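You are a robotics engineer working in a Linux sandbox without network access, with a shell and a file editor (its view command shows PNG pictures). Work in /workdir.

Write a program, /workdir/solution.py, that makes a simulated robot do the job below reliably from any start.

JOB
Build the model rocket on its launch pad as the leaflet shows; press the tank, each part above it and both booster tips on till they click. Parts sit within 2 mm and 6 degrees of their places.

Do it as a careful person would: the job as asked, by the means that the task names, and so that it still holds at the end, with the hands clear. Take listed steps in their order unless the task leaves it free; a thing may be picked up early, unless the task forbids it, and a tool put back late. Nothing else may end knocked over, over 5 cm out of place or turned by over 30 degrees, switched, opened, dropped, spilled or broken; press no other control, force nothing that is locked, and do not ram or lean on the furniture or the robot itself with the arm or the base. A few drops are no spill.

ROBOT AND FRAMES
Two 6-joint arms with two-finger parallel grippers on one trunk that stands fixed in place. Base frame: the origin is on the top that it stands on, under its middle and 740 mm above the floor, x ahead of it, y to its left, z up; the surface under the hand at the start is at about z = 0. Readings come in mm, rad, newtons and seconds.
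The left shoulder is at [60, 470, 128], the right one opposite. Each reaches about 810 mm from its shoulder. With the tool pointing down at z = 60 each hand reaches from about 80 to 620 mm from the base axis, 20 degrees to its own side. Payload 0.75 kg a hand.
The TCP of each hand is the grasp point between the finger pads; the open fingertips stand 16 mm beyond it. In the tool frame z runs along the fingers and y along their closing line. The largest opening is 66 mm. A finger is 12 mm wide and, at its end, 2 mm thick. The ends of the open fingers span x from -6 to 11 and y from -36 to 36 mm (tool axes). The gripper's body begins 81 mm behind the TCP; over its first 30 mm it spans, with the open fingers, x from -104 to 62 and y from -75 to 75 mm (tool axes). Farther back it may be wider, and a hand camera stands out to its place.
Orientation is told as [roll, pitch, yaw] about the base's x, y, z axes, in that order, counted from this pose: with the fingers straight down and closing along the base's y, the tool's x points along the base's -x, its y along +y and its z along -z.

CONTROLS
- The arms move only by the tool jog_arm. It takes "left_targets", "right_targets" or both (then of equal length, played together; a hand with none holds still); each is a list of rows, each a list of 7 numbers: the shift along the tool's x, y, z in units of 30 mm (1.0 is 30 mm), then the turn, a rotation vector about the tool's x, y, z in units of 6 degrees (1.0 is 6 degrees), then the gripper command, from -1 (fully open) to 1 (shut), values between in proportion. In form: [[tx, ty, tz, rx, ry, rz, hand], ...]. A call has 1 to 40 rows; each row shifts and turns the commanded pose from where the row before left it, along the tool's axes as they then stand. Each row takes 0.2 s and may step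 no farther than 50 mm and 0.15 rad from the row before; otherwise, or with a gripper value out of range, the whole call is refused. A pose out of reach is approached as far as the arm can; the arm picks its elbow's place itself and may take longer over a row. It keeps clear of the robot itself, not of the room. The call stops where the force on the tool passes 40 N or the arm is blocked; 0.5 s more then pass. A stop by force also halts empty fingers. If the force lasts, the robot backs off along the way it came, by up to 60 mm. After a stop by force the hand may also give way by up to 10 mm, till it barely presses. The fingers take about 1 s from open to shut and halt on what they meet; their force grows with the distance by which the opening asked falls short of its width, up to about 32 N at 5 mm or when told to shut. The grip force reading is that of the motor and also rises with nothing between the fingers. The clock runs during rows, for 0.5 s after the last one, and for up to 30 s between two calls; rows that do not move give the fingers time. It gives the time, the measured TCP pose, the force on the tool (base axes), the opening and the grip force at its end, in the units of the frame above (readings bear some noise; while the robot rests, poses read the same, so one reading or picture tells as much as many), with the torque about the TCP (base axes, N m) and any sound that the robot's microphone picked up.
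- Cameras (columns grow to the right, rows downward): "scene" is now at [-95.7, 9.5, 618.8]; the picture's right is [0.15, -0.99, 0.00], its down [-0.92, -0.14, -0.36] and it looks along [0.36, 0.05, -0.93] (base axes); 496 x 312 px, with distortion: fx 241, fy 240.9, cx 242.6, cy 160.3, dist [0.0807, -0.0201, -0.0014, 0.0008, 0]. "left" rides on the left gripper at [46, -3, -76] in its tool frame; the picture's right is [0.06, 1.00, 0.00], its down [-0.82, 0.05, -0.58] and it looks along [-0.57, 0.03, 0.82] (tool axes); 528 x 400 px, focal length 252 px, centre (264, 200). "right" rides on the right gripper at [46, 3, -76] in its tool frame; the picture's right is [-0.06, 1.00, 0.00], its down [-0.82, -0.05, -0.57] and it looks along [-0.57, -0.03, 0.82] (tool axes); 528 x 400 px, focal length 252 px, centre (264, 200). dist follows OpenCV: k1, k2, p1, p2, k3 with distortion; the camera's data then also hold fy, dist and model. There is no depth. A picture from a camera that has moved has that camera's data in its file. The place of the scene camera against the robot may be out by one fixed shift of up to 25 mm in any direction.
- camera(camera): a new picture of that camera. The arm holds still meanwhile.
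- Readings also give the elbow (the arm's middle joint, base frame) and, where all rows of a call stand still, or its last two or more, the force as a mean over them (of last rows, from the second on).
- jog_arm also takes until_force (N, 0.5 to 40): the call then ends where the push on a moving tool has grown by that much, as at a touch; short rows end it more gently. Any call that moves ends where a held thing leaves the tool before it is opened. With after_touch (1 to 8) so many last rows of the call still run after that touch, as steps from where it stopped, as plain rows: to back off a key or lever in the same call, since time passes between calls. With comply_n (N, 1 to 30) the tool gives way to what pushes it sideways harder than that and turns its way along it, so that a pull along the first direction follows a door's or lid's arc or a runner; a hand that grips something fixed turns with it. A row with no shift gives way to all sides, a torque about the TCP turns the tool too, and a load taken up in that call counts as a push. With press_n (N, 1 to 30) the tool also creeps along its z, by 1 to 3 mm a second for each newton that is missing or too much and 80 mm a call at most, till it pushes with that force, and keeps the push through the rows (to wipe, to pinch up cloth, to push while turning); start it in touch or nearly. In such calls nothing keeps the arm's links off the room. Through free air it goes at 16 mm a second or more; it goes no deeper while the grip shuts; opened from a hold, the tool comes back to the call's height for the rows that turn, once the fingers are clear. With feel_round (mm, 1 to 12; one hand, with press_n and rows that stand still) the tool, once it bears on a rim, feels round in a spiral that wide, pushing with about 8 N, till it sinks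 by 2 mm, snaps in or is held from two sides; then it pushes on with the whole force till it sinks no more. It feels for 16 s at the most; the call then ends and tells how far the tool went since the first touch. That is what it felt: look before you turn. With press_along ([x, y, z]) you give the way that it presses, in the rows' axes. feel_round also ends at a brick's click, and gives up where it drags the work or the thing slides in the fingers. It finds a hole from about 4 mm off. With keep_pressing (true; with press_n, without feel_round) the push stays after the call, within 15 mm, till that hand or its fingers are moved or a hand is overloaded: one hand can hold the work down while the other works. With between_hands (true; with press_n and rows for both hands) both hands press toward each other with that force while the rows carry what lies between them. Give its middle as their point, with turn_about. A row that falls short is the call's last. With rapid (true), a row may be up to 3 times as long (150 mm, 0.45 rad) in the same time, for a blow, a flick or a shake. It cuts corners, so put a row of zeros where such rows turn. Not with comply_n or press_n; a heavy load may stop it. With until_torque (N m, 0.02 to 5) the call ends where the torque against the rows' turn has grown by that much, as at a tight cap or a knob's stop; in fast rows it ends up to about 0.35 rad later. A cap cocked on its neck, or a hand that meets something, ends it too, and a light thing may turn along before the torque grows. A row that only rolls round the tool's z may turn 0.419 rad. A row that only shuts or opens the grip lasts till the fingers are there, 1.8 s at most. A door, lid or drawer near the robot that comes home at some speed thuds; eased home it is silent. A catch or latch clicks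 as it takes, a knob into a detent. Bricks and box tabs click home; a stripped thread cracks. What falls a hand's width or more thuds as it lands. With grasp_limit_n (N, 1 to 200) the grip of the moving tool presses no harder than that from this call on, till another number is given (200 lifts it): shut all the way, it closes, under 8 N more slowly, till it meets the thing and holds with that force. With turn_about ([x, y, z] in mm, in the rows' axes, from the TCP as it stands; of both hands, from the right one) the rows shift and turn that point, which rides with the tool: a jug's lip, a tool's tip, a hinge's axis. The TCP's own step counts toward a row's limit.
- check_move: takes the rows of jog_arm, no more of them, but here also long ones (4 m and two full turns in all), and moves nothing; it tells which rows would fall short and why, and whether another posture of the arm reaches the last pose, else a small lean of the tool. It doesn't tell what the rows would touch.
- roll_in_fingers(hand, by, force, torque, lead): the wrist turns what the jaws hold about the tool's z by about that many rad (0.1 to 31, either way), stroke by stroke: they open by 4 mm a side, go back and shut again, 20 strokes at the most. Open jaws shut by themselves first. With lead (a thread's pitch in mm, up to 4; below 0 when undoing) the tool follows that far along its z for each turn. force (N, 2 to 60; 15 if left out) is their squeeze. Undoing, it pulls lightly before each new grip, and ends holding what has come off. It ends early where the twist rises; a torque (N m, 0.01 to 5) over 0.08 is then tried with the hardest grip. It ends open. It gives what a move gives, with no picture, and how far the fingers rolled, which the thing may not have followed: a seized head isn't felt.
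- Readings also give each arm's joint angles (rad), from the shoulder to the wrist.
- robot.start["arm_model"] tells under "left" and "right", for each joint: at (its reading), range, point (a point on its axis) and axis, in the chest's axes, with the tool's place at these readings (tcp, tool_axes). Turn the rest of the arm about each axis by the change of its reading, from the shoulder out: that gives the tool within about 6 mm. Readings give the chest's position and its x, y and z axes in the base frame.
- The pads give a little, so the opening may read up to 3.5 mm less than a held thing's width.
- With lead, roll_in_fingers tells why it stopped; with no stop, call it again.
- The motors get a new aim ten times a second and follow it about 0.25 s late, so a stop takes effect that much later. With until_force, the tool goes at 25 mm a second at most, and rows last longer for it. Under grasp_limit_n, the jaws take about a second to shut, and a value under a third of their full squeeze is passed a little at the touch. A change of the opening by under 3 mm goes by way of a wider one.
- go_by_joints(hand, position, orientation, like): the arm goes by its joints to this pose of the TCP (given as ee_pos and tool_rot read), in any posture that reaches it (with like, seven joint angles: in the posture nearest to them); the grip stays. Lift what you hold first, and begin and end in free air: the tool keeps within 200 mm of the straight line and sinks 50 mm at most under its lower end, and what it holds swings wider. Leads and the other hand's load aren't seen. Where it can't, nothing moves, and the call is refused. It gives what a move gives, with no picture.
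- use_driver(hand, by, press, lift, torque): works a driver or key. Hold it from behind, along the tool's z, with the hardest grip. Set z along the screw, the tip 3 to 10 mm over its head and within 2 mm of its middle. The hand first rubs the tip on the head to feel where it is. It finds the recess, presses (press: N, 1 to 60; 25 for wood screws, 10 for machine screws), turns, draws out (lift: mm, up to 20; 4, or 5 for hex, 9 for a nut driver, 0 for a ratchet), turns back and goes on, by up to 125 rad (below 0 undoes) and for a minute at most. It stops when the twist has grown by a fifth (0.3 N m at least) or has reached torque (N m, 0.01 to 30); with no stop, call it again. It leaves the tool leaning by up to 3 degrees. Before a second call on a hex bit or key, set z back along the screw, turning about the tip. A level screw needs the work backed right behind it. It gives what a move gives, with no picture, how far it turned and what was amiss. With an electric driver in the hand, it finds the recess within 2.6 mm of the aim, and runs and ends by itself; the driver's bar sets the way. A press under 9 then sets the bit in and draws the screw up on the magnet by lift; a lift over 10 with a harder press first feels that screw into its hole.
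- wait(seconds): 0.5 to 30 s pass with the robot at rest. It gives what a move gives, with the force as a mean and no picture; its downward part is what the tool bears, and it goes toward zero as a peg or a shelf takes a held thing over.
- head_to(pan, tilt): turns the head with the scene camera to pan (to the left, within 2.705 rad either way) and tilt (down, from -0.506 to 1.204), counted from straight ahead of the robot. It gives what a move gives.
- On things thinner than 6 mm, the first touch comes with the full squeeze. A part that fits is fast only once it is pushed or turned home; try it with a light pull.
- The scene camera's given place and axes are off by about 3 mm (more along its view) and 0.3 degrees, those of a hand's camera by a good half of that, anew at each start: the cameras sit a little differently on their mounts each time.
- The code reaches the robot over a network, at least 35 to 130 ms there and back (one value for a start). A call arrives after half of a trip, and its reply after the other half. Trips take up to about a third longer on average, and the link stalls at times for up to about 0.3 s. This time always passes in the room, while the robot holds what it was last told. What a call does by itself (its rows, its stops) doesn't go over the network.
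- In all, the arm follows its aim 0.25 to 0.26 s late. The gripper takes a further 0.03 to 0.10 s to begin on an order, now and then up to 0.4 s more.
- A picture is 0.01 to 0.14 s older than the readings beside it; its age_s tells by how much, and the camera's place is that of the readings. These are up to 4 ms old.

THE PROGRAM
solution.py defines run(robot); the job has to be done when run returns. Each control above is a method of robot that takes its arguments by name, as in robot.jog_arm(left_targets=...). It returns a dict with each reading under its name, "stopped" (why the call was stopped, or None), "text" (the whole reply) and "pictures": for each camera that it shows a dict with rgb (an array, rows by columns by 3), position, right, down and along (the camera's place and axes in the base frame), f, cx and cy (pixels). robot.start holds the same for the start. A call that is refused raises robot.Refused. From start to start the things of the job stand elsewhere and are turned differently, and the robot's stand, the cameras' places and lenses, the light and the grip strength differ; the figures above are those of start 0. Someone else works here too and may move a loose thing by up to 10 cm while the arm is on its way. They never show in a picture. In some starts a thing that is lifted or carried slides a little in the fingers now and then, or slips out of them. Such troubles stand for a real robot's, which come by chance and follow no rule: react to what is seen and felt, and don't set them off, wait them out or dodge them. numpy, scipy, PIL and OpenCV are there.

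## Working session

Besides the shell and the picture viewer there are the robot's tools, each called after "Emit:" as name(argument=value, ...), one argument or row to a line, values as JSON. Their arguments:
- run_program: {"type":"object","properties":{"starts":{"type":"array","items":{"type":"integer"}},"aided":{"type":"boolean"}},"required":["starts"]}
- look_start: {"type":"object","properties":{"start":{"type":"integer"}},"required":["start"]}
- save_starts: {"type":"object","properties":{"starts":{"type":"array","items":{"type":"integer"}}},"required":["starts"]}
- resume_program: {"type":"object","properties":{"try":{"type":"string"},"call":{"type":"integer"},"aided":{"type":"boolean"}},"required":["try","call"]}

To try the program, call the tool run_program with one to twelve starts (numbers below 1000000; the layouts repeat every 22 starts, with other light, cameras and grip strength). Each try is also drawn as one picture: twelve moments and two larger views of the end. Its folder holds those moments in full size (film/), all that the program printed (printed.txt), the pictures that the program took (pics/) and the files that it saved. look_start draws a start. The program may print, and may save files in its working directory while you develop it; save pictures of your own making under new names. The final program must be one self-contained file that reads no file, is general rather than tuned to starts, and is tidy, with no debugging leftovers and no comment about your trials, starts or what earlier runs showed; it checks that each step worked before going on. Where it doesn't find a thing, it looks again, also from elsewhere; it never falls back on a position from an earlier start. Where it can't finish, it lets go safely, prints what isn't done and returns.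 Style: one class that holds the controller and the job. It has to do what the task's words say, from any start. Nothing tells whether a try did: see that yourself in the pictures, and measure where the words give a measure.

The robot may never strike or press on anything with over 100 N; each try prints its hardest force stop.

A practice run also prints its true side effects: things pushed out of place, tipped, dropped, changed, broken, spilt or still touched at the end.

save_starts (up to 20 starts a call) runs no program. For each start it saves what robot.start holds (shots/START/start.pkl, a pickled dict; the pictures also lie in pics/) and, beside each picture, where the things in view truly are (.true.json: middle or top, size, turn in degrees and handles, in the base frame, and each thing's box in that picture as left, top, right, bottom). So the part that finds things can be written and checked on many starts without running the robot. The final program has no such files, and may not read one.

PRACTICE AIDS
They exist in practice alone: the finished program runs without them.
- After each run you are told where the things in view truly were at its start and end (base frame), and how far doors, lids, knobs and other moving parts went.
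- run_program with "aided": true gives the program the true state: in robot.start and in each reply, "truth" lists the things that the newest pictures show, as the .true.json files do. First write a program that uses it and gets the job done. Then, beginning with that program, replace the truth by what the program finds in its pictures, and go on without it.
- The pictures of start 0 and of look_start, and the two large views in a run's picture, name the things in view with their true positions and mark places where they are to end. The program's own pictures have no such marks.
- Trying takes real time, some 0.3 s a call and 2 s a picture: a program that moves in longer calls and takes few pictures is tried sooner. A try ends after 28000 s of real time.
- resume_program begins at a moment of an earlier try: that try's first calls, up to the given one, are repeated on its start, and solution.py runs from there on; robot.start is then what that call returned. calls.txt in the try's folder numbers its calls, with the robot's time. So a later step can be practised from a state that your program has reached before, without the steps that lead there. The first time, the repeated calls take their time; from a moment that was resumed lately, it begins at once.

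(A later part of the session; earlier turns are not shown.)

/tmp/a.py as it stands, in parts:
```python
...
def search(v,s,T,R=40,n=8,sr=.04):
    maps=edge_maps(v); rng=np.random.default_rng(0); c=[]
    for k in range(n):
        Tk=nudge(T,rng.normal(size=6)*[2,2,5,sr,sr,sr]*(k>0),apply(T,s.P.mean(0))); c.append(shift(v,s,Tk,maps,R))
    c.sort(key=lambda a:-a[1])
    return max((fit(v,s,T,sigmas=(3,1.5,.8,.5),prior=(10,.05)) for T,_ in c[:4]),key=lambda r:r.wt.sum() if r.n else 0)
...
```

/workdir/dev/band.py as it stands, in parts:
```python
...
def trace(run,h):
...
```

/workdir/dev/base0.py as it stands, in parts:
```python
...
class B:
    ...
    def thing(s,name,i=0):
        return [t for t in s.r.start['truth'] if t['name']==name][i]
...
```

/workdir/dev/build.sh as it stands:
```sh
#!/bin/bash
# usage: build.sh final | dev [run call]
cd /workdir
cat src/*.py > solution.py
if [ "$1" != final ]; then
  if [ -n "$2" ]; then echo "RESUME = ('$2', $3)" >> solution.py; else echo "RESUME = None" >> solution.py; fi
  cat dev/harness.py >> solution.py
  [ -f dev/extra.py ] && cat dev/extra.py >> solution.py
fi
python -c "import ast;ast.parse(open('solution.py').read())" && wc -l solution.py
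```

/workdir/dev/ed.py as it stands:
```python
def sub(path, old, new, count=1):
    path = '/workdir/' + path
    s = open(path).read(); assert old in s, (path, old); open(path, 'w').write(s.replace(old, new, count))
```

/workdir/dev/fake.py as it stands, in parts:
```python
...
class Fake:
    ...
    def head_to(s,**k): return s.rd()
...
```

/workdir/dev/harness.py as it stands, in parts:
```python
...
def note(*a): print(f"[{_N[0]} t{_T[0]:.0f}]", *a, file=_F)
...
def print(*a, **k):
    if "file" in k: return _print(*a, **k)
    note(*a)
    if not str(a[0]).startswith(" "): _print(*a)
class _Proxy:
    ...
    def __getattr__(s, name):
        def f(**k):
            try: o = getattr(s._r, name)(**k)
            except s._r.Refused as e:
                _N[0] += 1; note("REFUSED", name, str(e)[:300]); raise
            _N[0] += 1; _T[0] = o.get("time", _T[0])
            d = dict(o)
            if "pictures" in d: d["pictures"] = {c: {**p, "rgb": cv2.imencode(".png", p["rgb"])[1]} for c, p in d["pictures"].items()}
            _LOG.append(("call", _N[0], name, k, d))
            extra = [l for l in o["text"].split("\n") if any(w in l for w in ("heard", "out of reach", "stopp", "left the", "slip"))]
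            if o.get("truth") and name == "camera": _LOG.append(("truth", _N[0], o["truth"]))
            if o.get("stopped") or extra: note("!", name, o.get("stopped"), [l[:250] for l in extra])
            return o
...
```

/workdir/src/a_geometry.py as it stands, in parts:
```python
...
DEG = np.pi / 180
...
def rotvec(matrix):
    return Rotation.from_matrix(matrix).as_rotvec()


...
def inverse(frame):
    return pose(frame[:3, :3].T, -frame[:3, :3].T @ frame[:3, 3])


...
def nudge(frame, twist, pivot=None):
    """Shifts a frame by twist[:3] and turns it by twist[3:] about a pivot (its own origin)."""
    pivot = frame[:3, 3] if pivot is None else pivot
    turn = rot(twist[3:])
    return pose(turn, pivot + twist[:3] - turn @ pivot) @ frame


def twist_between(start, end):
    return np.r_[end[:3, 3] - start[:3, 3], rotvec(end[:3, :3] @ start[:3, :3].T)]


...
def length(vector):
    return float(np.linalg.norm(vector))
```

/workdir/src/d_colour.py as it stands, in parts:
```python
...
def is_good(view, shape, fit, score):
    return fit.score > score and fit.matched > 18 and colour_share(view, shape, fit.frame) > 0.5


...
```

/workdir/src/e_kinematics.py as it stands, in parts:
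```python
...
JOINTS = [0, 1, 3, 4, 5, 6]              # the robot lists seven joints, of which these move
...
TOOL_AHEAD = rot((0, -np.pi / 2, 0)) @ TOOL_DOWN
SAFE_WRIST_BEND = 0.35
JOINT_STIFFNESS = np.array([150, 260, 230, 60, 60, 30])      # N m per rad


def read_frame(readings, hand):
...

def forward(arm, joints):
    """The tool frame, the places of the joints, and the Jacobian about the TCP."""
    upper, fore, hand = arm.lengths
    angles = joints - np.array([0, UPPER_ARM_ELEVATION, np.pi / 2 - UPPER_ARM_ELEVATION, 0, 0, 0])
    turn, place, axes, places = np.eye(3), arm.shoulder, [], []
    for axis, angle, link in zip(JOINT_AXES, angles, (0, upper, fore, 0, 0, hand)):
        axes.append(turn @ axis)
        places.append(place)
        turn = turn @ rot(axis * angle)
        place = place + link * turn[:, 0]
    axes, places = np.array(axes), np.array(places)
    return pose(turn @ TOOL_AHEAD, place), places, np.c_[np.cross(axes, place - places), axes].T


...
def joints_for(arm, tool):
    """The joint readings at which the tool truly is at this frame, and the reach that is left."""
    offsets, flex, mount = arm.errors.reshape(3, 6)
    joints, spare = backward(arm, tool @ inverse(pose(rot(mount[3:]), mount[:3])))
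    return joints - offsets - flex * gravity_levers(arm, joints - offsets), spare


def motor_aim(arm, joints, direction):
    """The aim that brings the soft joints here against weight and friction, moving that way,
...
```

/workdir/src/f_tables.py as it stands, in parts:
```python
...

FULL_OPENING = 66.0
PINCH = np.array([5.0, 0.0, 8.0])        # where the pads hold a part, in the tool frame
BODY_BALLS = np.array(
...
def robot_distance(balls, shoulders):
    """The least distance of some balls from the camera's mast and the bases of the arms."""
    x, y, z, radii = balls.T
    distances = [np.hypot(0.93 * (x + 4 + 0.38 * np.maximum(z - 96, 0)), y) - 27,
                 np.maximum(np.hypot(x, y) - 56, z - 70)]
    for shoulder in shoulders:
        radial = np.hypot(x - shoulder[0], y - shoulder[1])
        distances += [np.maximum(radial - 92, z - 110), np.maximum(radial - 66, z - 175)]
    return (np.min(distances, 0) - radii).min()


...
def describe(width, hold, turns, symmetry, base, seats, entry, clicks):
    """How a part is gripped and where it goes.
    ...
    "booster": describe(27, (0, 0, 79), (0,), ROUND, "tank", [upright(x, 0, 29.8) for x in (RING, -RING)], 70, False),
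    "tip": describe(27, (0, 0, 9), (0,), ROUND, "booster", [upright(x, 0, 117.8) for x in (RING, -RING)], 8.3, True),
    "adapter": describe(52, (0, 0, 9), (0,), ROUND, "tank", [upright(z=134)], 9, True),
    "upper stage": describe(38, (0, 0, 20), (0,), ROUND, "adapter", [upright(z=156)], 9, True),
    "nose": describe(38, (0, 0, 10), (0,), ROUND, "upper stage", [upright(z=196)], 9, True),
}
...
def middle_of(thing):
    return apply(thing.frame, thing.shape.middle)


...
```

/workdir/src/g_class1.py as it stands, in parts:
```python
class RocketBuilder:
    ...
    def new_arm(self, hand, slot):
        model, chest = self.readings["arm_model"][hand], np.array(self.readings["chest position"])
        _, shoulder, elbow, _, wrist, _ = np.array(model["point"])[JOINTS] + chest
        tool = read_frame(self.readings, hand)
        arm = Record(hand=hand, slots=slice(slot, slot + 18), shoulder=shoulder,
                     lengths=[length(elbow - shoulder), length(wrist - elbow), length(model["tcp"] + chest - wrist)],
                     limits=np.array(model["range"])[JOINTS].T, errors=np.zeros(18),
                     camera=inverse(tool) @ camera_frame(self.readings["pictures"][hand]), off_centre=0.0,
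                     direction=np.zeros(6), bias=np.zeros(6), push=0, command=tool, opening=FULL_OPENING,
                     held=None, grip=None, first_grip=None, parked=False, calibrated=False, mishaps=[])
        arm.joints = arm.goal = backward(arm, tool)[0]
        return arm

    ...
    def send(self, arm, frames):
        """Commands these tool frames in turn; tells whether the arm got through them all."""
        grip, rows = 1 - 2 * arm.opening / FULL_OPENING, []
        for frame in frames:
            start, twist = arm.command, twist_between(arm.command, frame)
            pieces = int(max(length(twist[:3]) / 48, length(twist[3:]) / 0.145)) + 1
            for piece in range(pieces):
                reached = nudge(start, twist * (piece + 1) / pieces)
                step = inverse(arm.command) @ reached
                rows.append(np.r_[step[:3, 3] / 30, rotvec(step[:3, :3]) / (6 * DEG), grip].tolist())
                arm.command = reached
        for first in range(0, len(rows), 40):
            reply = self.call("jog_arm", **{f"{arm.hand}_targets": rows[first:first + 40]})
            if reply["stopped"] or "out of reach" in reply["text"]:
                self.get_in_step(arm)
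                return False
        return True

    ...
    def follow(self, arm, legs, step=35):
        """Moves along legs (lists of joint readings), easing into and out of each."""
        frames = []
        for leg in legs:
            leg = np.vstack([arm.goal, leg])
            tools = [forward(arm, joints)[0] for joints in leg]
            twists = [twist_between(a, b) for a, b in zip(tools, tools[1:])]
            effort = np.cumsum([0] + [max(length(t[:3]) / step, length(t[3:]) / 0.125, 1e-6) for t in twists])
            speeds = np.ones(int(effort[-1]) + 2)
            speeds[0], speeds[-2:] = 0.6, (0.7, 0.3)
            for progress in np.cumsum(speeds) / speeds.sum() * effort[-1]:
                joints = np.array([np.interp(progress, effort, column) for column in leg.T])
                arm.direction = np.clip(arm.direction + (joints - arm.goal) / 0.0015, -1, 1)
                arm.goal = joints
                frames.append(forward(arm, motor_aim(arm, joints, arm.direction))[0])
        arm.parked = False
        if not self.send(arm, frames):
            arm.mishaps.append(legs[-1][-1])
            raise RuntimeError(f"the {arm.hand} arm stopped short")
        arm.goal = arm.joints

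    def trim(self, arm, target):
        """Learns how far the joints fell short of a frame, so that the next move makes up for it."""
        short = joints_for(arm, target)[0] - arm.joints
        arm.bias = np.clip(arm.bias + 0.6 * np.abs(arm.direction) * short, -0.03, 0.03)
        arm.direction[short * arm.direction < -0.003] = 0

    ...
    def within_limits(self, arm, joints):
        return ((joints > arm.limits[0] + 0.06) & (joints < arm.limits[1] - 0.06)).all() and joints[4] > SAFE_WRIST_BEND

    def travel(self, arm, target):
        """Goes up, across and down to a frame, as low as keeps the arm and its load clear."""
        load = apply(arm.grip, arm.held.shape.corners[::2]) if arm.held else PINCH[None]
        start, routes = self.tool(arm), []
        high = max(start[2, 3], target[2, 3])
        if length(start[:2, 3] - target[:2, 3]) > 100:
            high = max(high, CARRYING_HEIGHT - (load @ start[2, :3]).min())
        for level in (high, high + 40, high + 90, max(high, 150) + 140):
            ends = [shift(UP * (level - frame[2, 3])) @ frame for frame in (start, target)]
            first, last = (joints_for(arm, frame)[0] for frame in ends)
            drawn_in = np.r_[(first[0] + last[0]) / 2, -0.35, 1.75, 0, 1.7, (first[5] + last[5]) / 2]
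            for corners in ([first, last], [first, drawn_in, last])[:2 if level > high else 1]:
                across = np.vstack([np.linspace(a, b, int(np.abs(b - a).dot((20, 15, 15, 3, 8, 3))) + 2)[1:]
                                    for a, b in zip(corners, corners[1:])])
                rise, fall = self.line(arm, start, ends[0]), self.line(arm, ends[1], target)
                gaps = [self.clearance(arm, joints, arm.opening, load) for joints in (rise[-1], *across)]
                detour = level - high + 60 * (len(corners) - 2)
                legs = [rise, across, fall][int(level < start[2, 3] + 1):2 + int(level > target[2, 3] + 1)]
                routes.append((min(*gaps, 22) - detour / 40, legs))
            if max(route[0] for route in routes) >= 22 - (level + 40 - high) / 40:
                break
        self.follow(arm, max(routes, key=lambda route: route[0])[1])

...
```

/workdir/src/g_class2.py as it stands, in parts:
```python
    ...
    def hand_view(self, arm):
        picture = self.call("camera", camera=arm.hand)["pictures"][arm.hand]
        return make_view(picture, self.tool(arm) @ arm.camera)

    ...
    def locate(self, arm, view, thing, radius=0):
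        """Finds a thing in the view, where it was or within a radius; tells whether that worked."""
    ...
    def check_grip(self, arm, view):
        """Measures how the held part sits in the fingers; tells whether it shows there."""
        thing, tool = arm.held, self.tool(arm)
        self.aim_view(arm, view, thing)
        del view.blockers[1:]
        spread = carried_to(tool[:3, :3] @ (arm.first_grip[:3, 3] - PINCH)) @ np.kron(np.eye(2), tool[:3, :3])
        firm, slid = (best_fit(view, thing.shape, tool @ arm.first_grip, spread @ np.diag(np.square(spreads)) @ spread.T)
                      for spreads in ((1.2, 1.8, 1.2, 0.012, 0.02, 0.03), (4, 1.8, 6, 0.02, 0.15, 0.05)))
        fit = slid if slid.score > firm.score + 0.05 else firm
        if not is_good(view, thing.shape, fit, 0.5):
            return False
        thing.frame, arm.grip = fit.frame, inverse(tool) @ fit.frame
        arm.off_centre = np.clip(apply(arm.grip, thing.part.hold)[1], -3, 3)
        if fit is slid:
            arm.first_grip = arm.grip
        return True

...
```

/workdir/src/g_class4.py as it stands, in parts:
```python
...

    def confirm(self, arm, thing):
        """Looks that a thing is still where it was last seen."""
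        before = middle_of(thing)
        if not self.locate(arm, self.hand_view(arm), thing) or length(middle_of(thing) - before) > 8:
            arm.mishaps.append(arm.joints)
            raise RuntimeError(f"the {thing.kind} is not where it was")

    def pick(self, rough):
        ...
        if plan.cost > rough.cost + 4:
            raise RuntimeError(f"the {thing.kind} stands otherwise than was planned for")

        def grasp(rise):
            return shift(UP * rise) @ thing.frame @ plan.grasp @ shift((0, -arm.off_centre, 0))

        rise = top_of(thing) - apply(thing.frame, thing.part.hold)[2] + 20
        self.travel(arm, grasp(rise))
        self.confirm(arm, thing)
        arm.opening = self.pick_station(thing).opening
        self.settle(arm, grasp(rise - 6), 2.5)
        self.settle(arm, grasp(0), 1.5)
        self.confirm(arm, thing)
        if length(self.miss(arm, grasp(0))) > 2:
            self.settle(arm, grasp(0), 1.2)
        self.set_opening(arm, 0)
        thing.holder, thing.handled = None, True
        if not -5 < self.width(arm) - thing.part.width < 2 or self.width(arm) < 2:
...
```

View /workdir/pics/show.png

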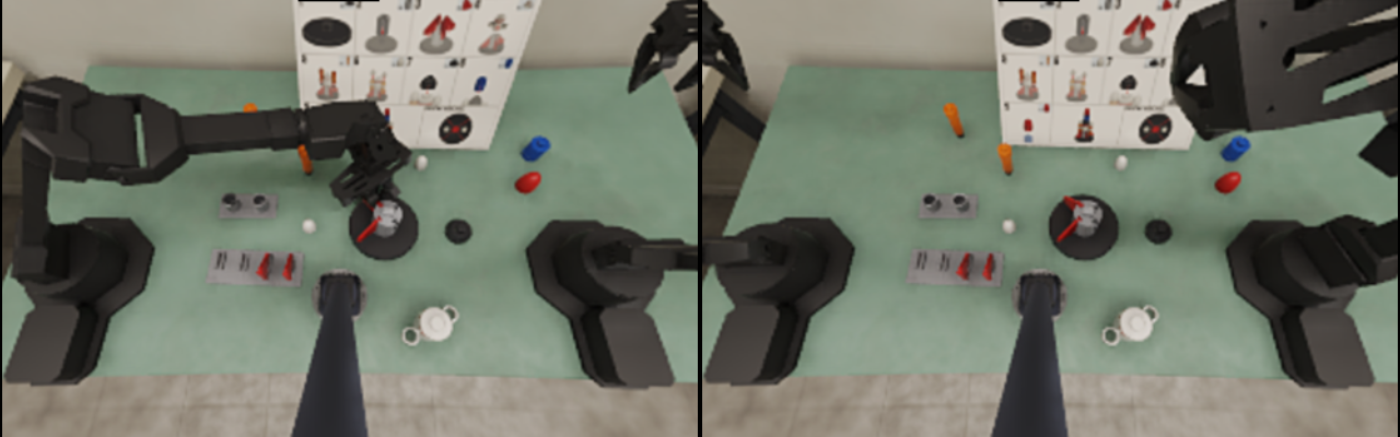

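```bash
cd /workdir/dev; cat ed.py; cp -r ../src ../old/src_014; cat > /tmp/e.py <<'E'
from ed import sub
sub('../src/g_class1.py', '''        grip, rows = 1 - 2 * arm.opening / FULL_OPENING, []
        for frame in frames:
            start, twist = arm.command, twist_between(arm.command, frame)
            pieces = int(max(length(twist[:3]) / 48, length(twist[3:]) / 0.145)) + 1
            for piece in range(pieces):
                reached = nudge(start, twist * (piece + 1) / pieces)
                step = inverse(arm.command) @ reached
                rows.append(np.r_[step[:3, 3] / 30, rotvec(step[:3, :3]) / (6 * DEG), grip].tolist())
                arm.command = reached
''', '''        steps = [arm.command]
        for frame in frames:
            start, twist = steps[-1], twist_between(steps[-1], frame)
            pieces = int(max(length(twist[:3]) / 48, length(twist[3:]) / 0.145)) + 1
            steps += [nudge(start, twist * (piece + 1) / pieces) for piece in range(pieces)]
        rows, arm.command = jog_rows(steps, arm.opening), steps[-1]
''')
sub('../src/g_class1.py', '''            leg = np.vstack([arm.goal, leg])
''', '''            leg = np.vstack([arm.goal, np.clip(leg, *arm.limits)])
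''')
sub('../src/g_class1.py', '''limits=np.array(model["range"])[JOINTS].T, errors''', '''limits=(np.array(model["range"])[JOINTS] + (0.05, -0.05)).T, errors''')
sub('../src/g_class1.py', '''        return ((joints > arm.limits[0] + 0.06) & (joints < arm.limits[1] - 0.06)).all() and joints[4] > SAFE_WRIST_BEND
''', '''        return (joints > arm.limits[0]).all() and (joints < arm.limits[1]).all() and joints[4] > SAFE_WRIST_BEND

    def passable(self, arm, legs):
        """Asks the robot whether the arm gets along these legs without meeting the robot itself."""
        path = np.clip(np.vstack(legs), *arm.limits)[::-1]
        frames = [forward(arm, motor_aim(arm, joints, 0))[0] for joints in path[::len(path) // 40 + 1]]
        rows = jog_rows([arm.command] + frames[::-1], arm.opening)
        return "fall short" not in self.robot.check_move(**{f"{arm.hand}_targets": rows})["text"]
''')
sub('../src/g_class1.py', '''                routes.append((min(*gaps, 22) - detour / 40, legs))
''', '''                routes.append((min(*gaps, 22) - detour / 40 - 18 * (not self.passable(arm, legs)), legs))
''')
sub('../src/g_class1.py', '''            first, last = (joints_for(arm, frame)[0] for frame in ends)
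''', '''            first, last = (np.clip(joints_for(arm, frame)[0], *arm.limits) for frame in ends)
''')
sub('../src/g_class1.py', '''arm.bias = np.clip(arm.bias + 0.6 * np.abs(arm.direction) * short, -0.03, 0.03)''', '''arm.bias = np.clip(arm.bias + 0.6 * np.abs(arm.direction) * short, -LARGEST_BIAS, LARGEST_BIAS)''')
sub('../src/e_kinematics.py', '''# N m per rad
''', '''# N m per rad
LARGEST_BIAS = np.array([0.015, 0.011, 0.015, 0.02, 0.02, 0.025])
''')
sub('../src/e_kinematics.py', '''def forward(arm, joints):''', '''def jog_rows(frames, opening):
    """The rows of jog_arm that lead from each of these tool frames to the next."""
    steps = [inverse(start) @ end for start, end in zip(frames, frames[1:])]
    return [[*step[:3, 3] / 30, *rotvec(step[:3, :3]) / (6 * DEG), 1 - 2 * opening / FULL_OPENING] for step in steps]


def forward(arm, joints):''')
sub('../src/e_kinematics.py', '''SAFE_WRIST_BEND = 0.35
''', '''SAFE_WRIST_BEND = 0.35
FULL_OPENING = 66.0
''')
sub('../src/f_tables.py', '''FULL_OPENING = 66.0
''', '')
sub('../src/f_tables.py', '''"""The least distance of some balls from the camera's mast and the bases of the arms."""''', '''"""The least distance of some balls from the camera's mast and head and the bases of the arms."""''')
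sub('../src/f_tables.py', '''                 np.maximum(np.hypot(x, y) - 56, z - 70)]
''', '''                 np.maximum(np.hypot(x, y) - 56, z - 70), np.linalg.norm([x + 120, y, z - 630], axis=0) - 85]
''')
sub('../src/f_tables.py', '''"tip": describe(27, (0, 0, 9)''', '''"tip": describe(27, (0, 0, 11)''')
sub('../src/f_tables.py', '''"adapter": describe(52, (0, 0, 9)''', '''"adapter": describe(52, (0, 0, 11.5)''')
sub('../src/f_tables.py', '''"nose": describe(38, (0, 0, 10)''', '''"nose": describe(38, (0, 0, 12.5)''')
sub('../src/g_class2.py', '''        if not is_good(view, thing.shape, fit, 0.5):
            return False
        thing.frame, arm.grip''', '''        if fit.score < 0.5 or fit.matched < 15:
            return False
        thing.frame, arm.grip''')
sub('../src/g_class4.py', '''    def confirm(self, arm, thing):
        """Looks that a thing is still where it was last seen."""
        before = middle_of(thing)
        if not self.locate(arm, self.hand_view(arm), thing) or length(middle_of(thing) - before) > 8:
''', '''    def confirm(self, arm, thing, tolerance):
        """Looks that a thing is still about where it was last seen."""
        before = middle_of(thing)
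        if not self.locate(arm, self.hand_view(arm), thing, 30) or length(middle_of(thing) - before) > tolerance:
''')
sub('../src/g_class4.py', '''        self.confirm(arm, thing)
        arm.opening''', '''        self.confirm(arm, thing, 16)
        arm.opening''')
sub('../src/g_class4.py', '''        self.confirm(arm, thing)
        if length''', '''        self.confirm(arm, thing, 8)
        if length''')
E
python /tmp/e.py; grep -n "check_move" fake.py; cat fake.py | head -70; python - <<'E'
import pickle,glob,numpy as np,re
B=[]
for f in glob.glob('/workdir/runs/014*/trace.txt'):
    for l in open(f):
        m=re.search(r'bias \[(.*)\]',l)
        if m: B.append([float(x) for x in m.group(1).split()])
B=np.abs(B);print(np.percentile(B,[50,90,99,99.7],axis=0))
E
```

```text
def sub(path, old, new, count=1):
    path = '/workdir/' + path
    s = open(path).read(); assert old in s, (path, old); open(path, 'w').write(s.replace(old, new, count))
# offline dry run: ideal robot, returns the start's pictures
import sys,pickle,os
os.makedirs('/tmp/fake',exist_ok=True); os.chdir('/tmp/fake')
exec(open('/workdir/solution.py').read())
class Fake:
    Refused=ValueError
    def __init__(s,n):
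        s.start=pickle.load(open(f'/workdir/shots/{n}/start.pkl','rb')); s.T={h:read_frame(s.start,h) for h in('left','right')}; s.o={k:v for k,v in s.start.items() if k!='pictures'}
        s.o['text']='snap'
    def rd(s):
        for h,T in s.T.items(): s.o[h+'_ee_pos']=T[:3,3].tolist(); s.o[h+'_tool_rot']=Rotation.from_matrix(T[:3,:3]@TOOL_DOWN).as_euler('xyz').tolist()
        return dict(s.o)
    def jog_arm(s,**k):
        for h in s.T:
            for r in k.get(h+'_targets',[]):
                s.T[h]=s.T[h]@pose(rot(np.array(r[3:6])*6*DEG),np.array(r[:3])*30); s.o['time']+=.2
                s.o[h+'_grip_width']=(1-r[6])*33 if r[6]<.99 else CUR[0].part.width-1
        return s.rd()
    def go_by_joints(s,hand,position,orientation,like=None): s.T[hand]=pose(Rotation.from_euler('xyz',orientation).as_matrix()@TOOL_DOWN,position); return s.rd()
    def head_to(s,**k): return s.rd()
    def camera(s,camera): return dict(text='',pictures={camera:s.start['pictures'][camera]})
CUR=[None]
if __name__=='__main__':
    def loc(s,arm,view,thing,*a,**k):
        if thing.part: CUR[0]=thing
        return True
    _Dev.locate=loc; _Dev.check_grip=lambda *a,**k:True; _Dev.refit=lambda *a,**k:None
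    motor_aim=lambda arm,joints,direction: joints
    run(Fake(int(sys.argv[1])))
[[ 2.     2.     3.     1.     3.     3.   ]
 [ 4.     6.     9.     4.     8.     7.   ]
 [ 8.97  11.    15.     6.    12.    13.   ]
 [12.    26.191 18.573  7.    25.191 17.191]]Traceback (most recent call last):
  File "/tmp/e.py", line 1, in <module>
    from ed import sub
ModuleNotFoundError: No module named 'ed'
```

```bash
cd /workdir/dev; sed -i "s#'\.\./src/#'src/#" /tmp/e.py; sed -i 's/0.015, 0.011, 0.015, 0.02, 0.02, 0.025/0.015, 0.013, 0.018, 0.015, 0.02, 0.025/' /tmp/e.py; PYTHONPATH=. python /tmp/e.py; python - <<'E'
from ed import sub
sub('dev/fake.py',"    def head_to(","    def check_move(s,**k): return dict(text='every row is in reach')\n    def head_to(")
sub('dev/harness.py','''            d = dict(o)
''','''            if name == "check_move":
                if "fall short" in o["text"]: note("  check_move", o["text"][:200])
                return o
            d = dict(o)
''')
sub('src/e_kinematics.py','''    return [[*step[:3, 3] / 30, *rotvec(step[:3, :3]) / (6 * DEG), 1 - 2 * opening / FULL_OPENING] for step in steps]''','''    grip = 1 - 2 * opening / FULL_OPENING
    return [np.r_[step[:3, 3] / 30, rotvec(step[:3, :3]) / (6 * DEG), grip].tolist() for step in steps]''')
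E
./build.sh dev; time python fake.py 6; tail -3 /tmp/fake/trace.txt | cut -c1-200; head -20 ../runs/014_start6/calls.txt; grep -rl check_move ../runs/*/calls.txt | head
```

```text
1734 solution.py
Setback: the fin needs another grip to reach its seat.
The rocket is built.
[497 t362]  click nose True 4.5
[502 t367] The rocket is built.
[502 t367] errors [0. 0. 0. 0. 0. 0. 0. 0. 0. 0. 0. 0. 0. 0. 0. 0. 0. 0.] [0. 0. 0. 0. 0. 0. 0. 0. 0. 0. 0. 0. 0. 0. 0. 0. 0. 0.] cpu 70
1 0.9 s go_by_joints
2 1.7 s go_by_joints
3 2.9 s head_to
4 7.5 s jog_arm
5 9.9 s jog_arm
6 10.1 s camera
7 20.1 s jog_arm
8 20.2 s camera
9 24.6 s jog_arm
10 24.7 s camera
11 30.4 s jog_arm
12 30.6 s camera
13 37.4 s jog_arm
14 44.7 s jog_arm
15 44.8 s camera
16 48.6 s jog_arm
17 48.7 s camera
18 54.8 s jog_arm
19 54.9 s camera
20 56.3 s jog_arm
../runs/004_start0/calls.txt
../runs/008_start0/calls.txt
../runs/013_start8/calls.txt
real	1m10.077s
user	1m9.312s
sys	0m0.773s
```

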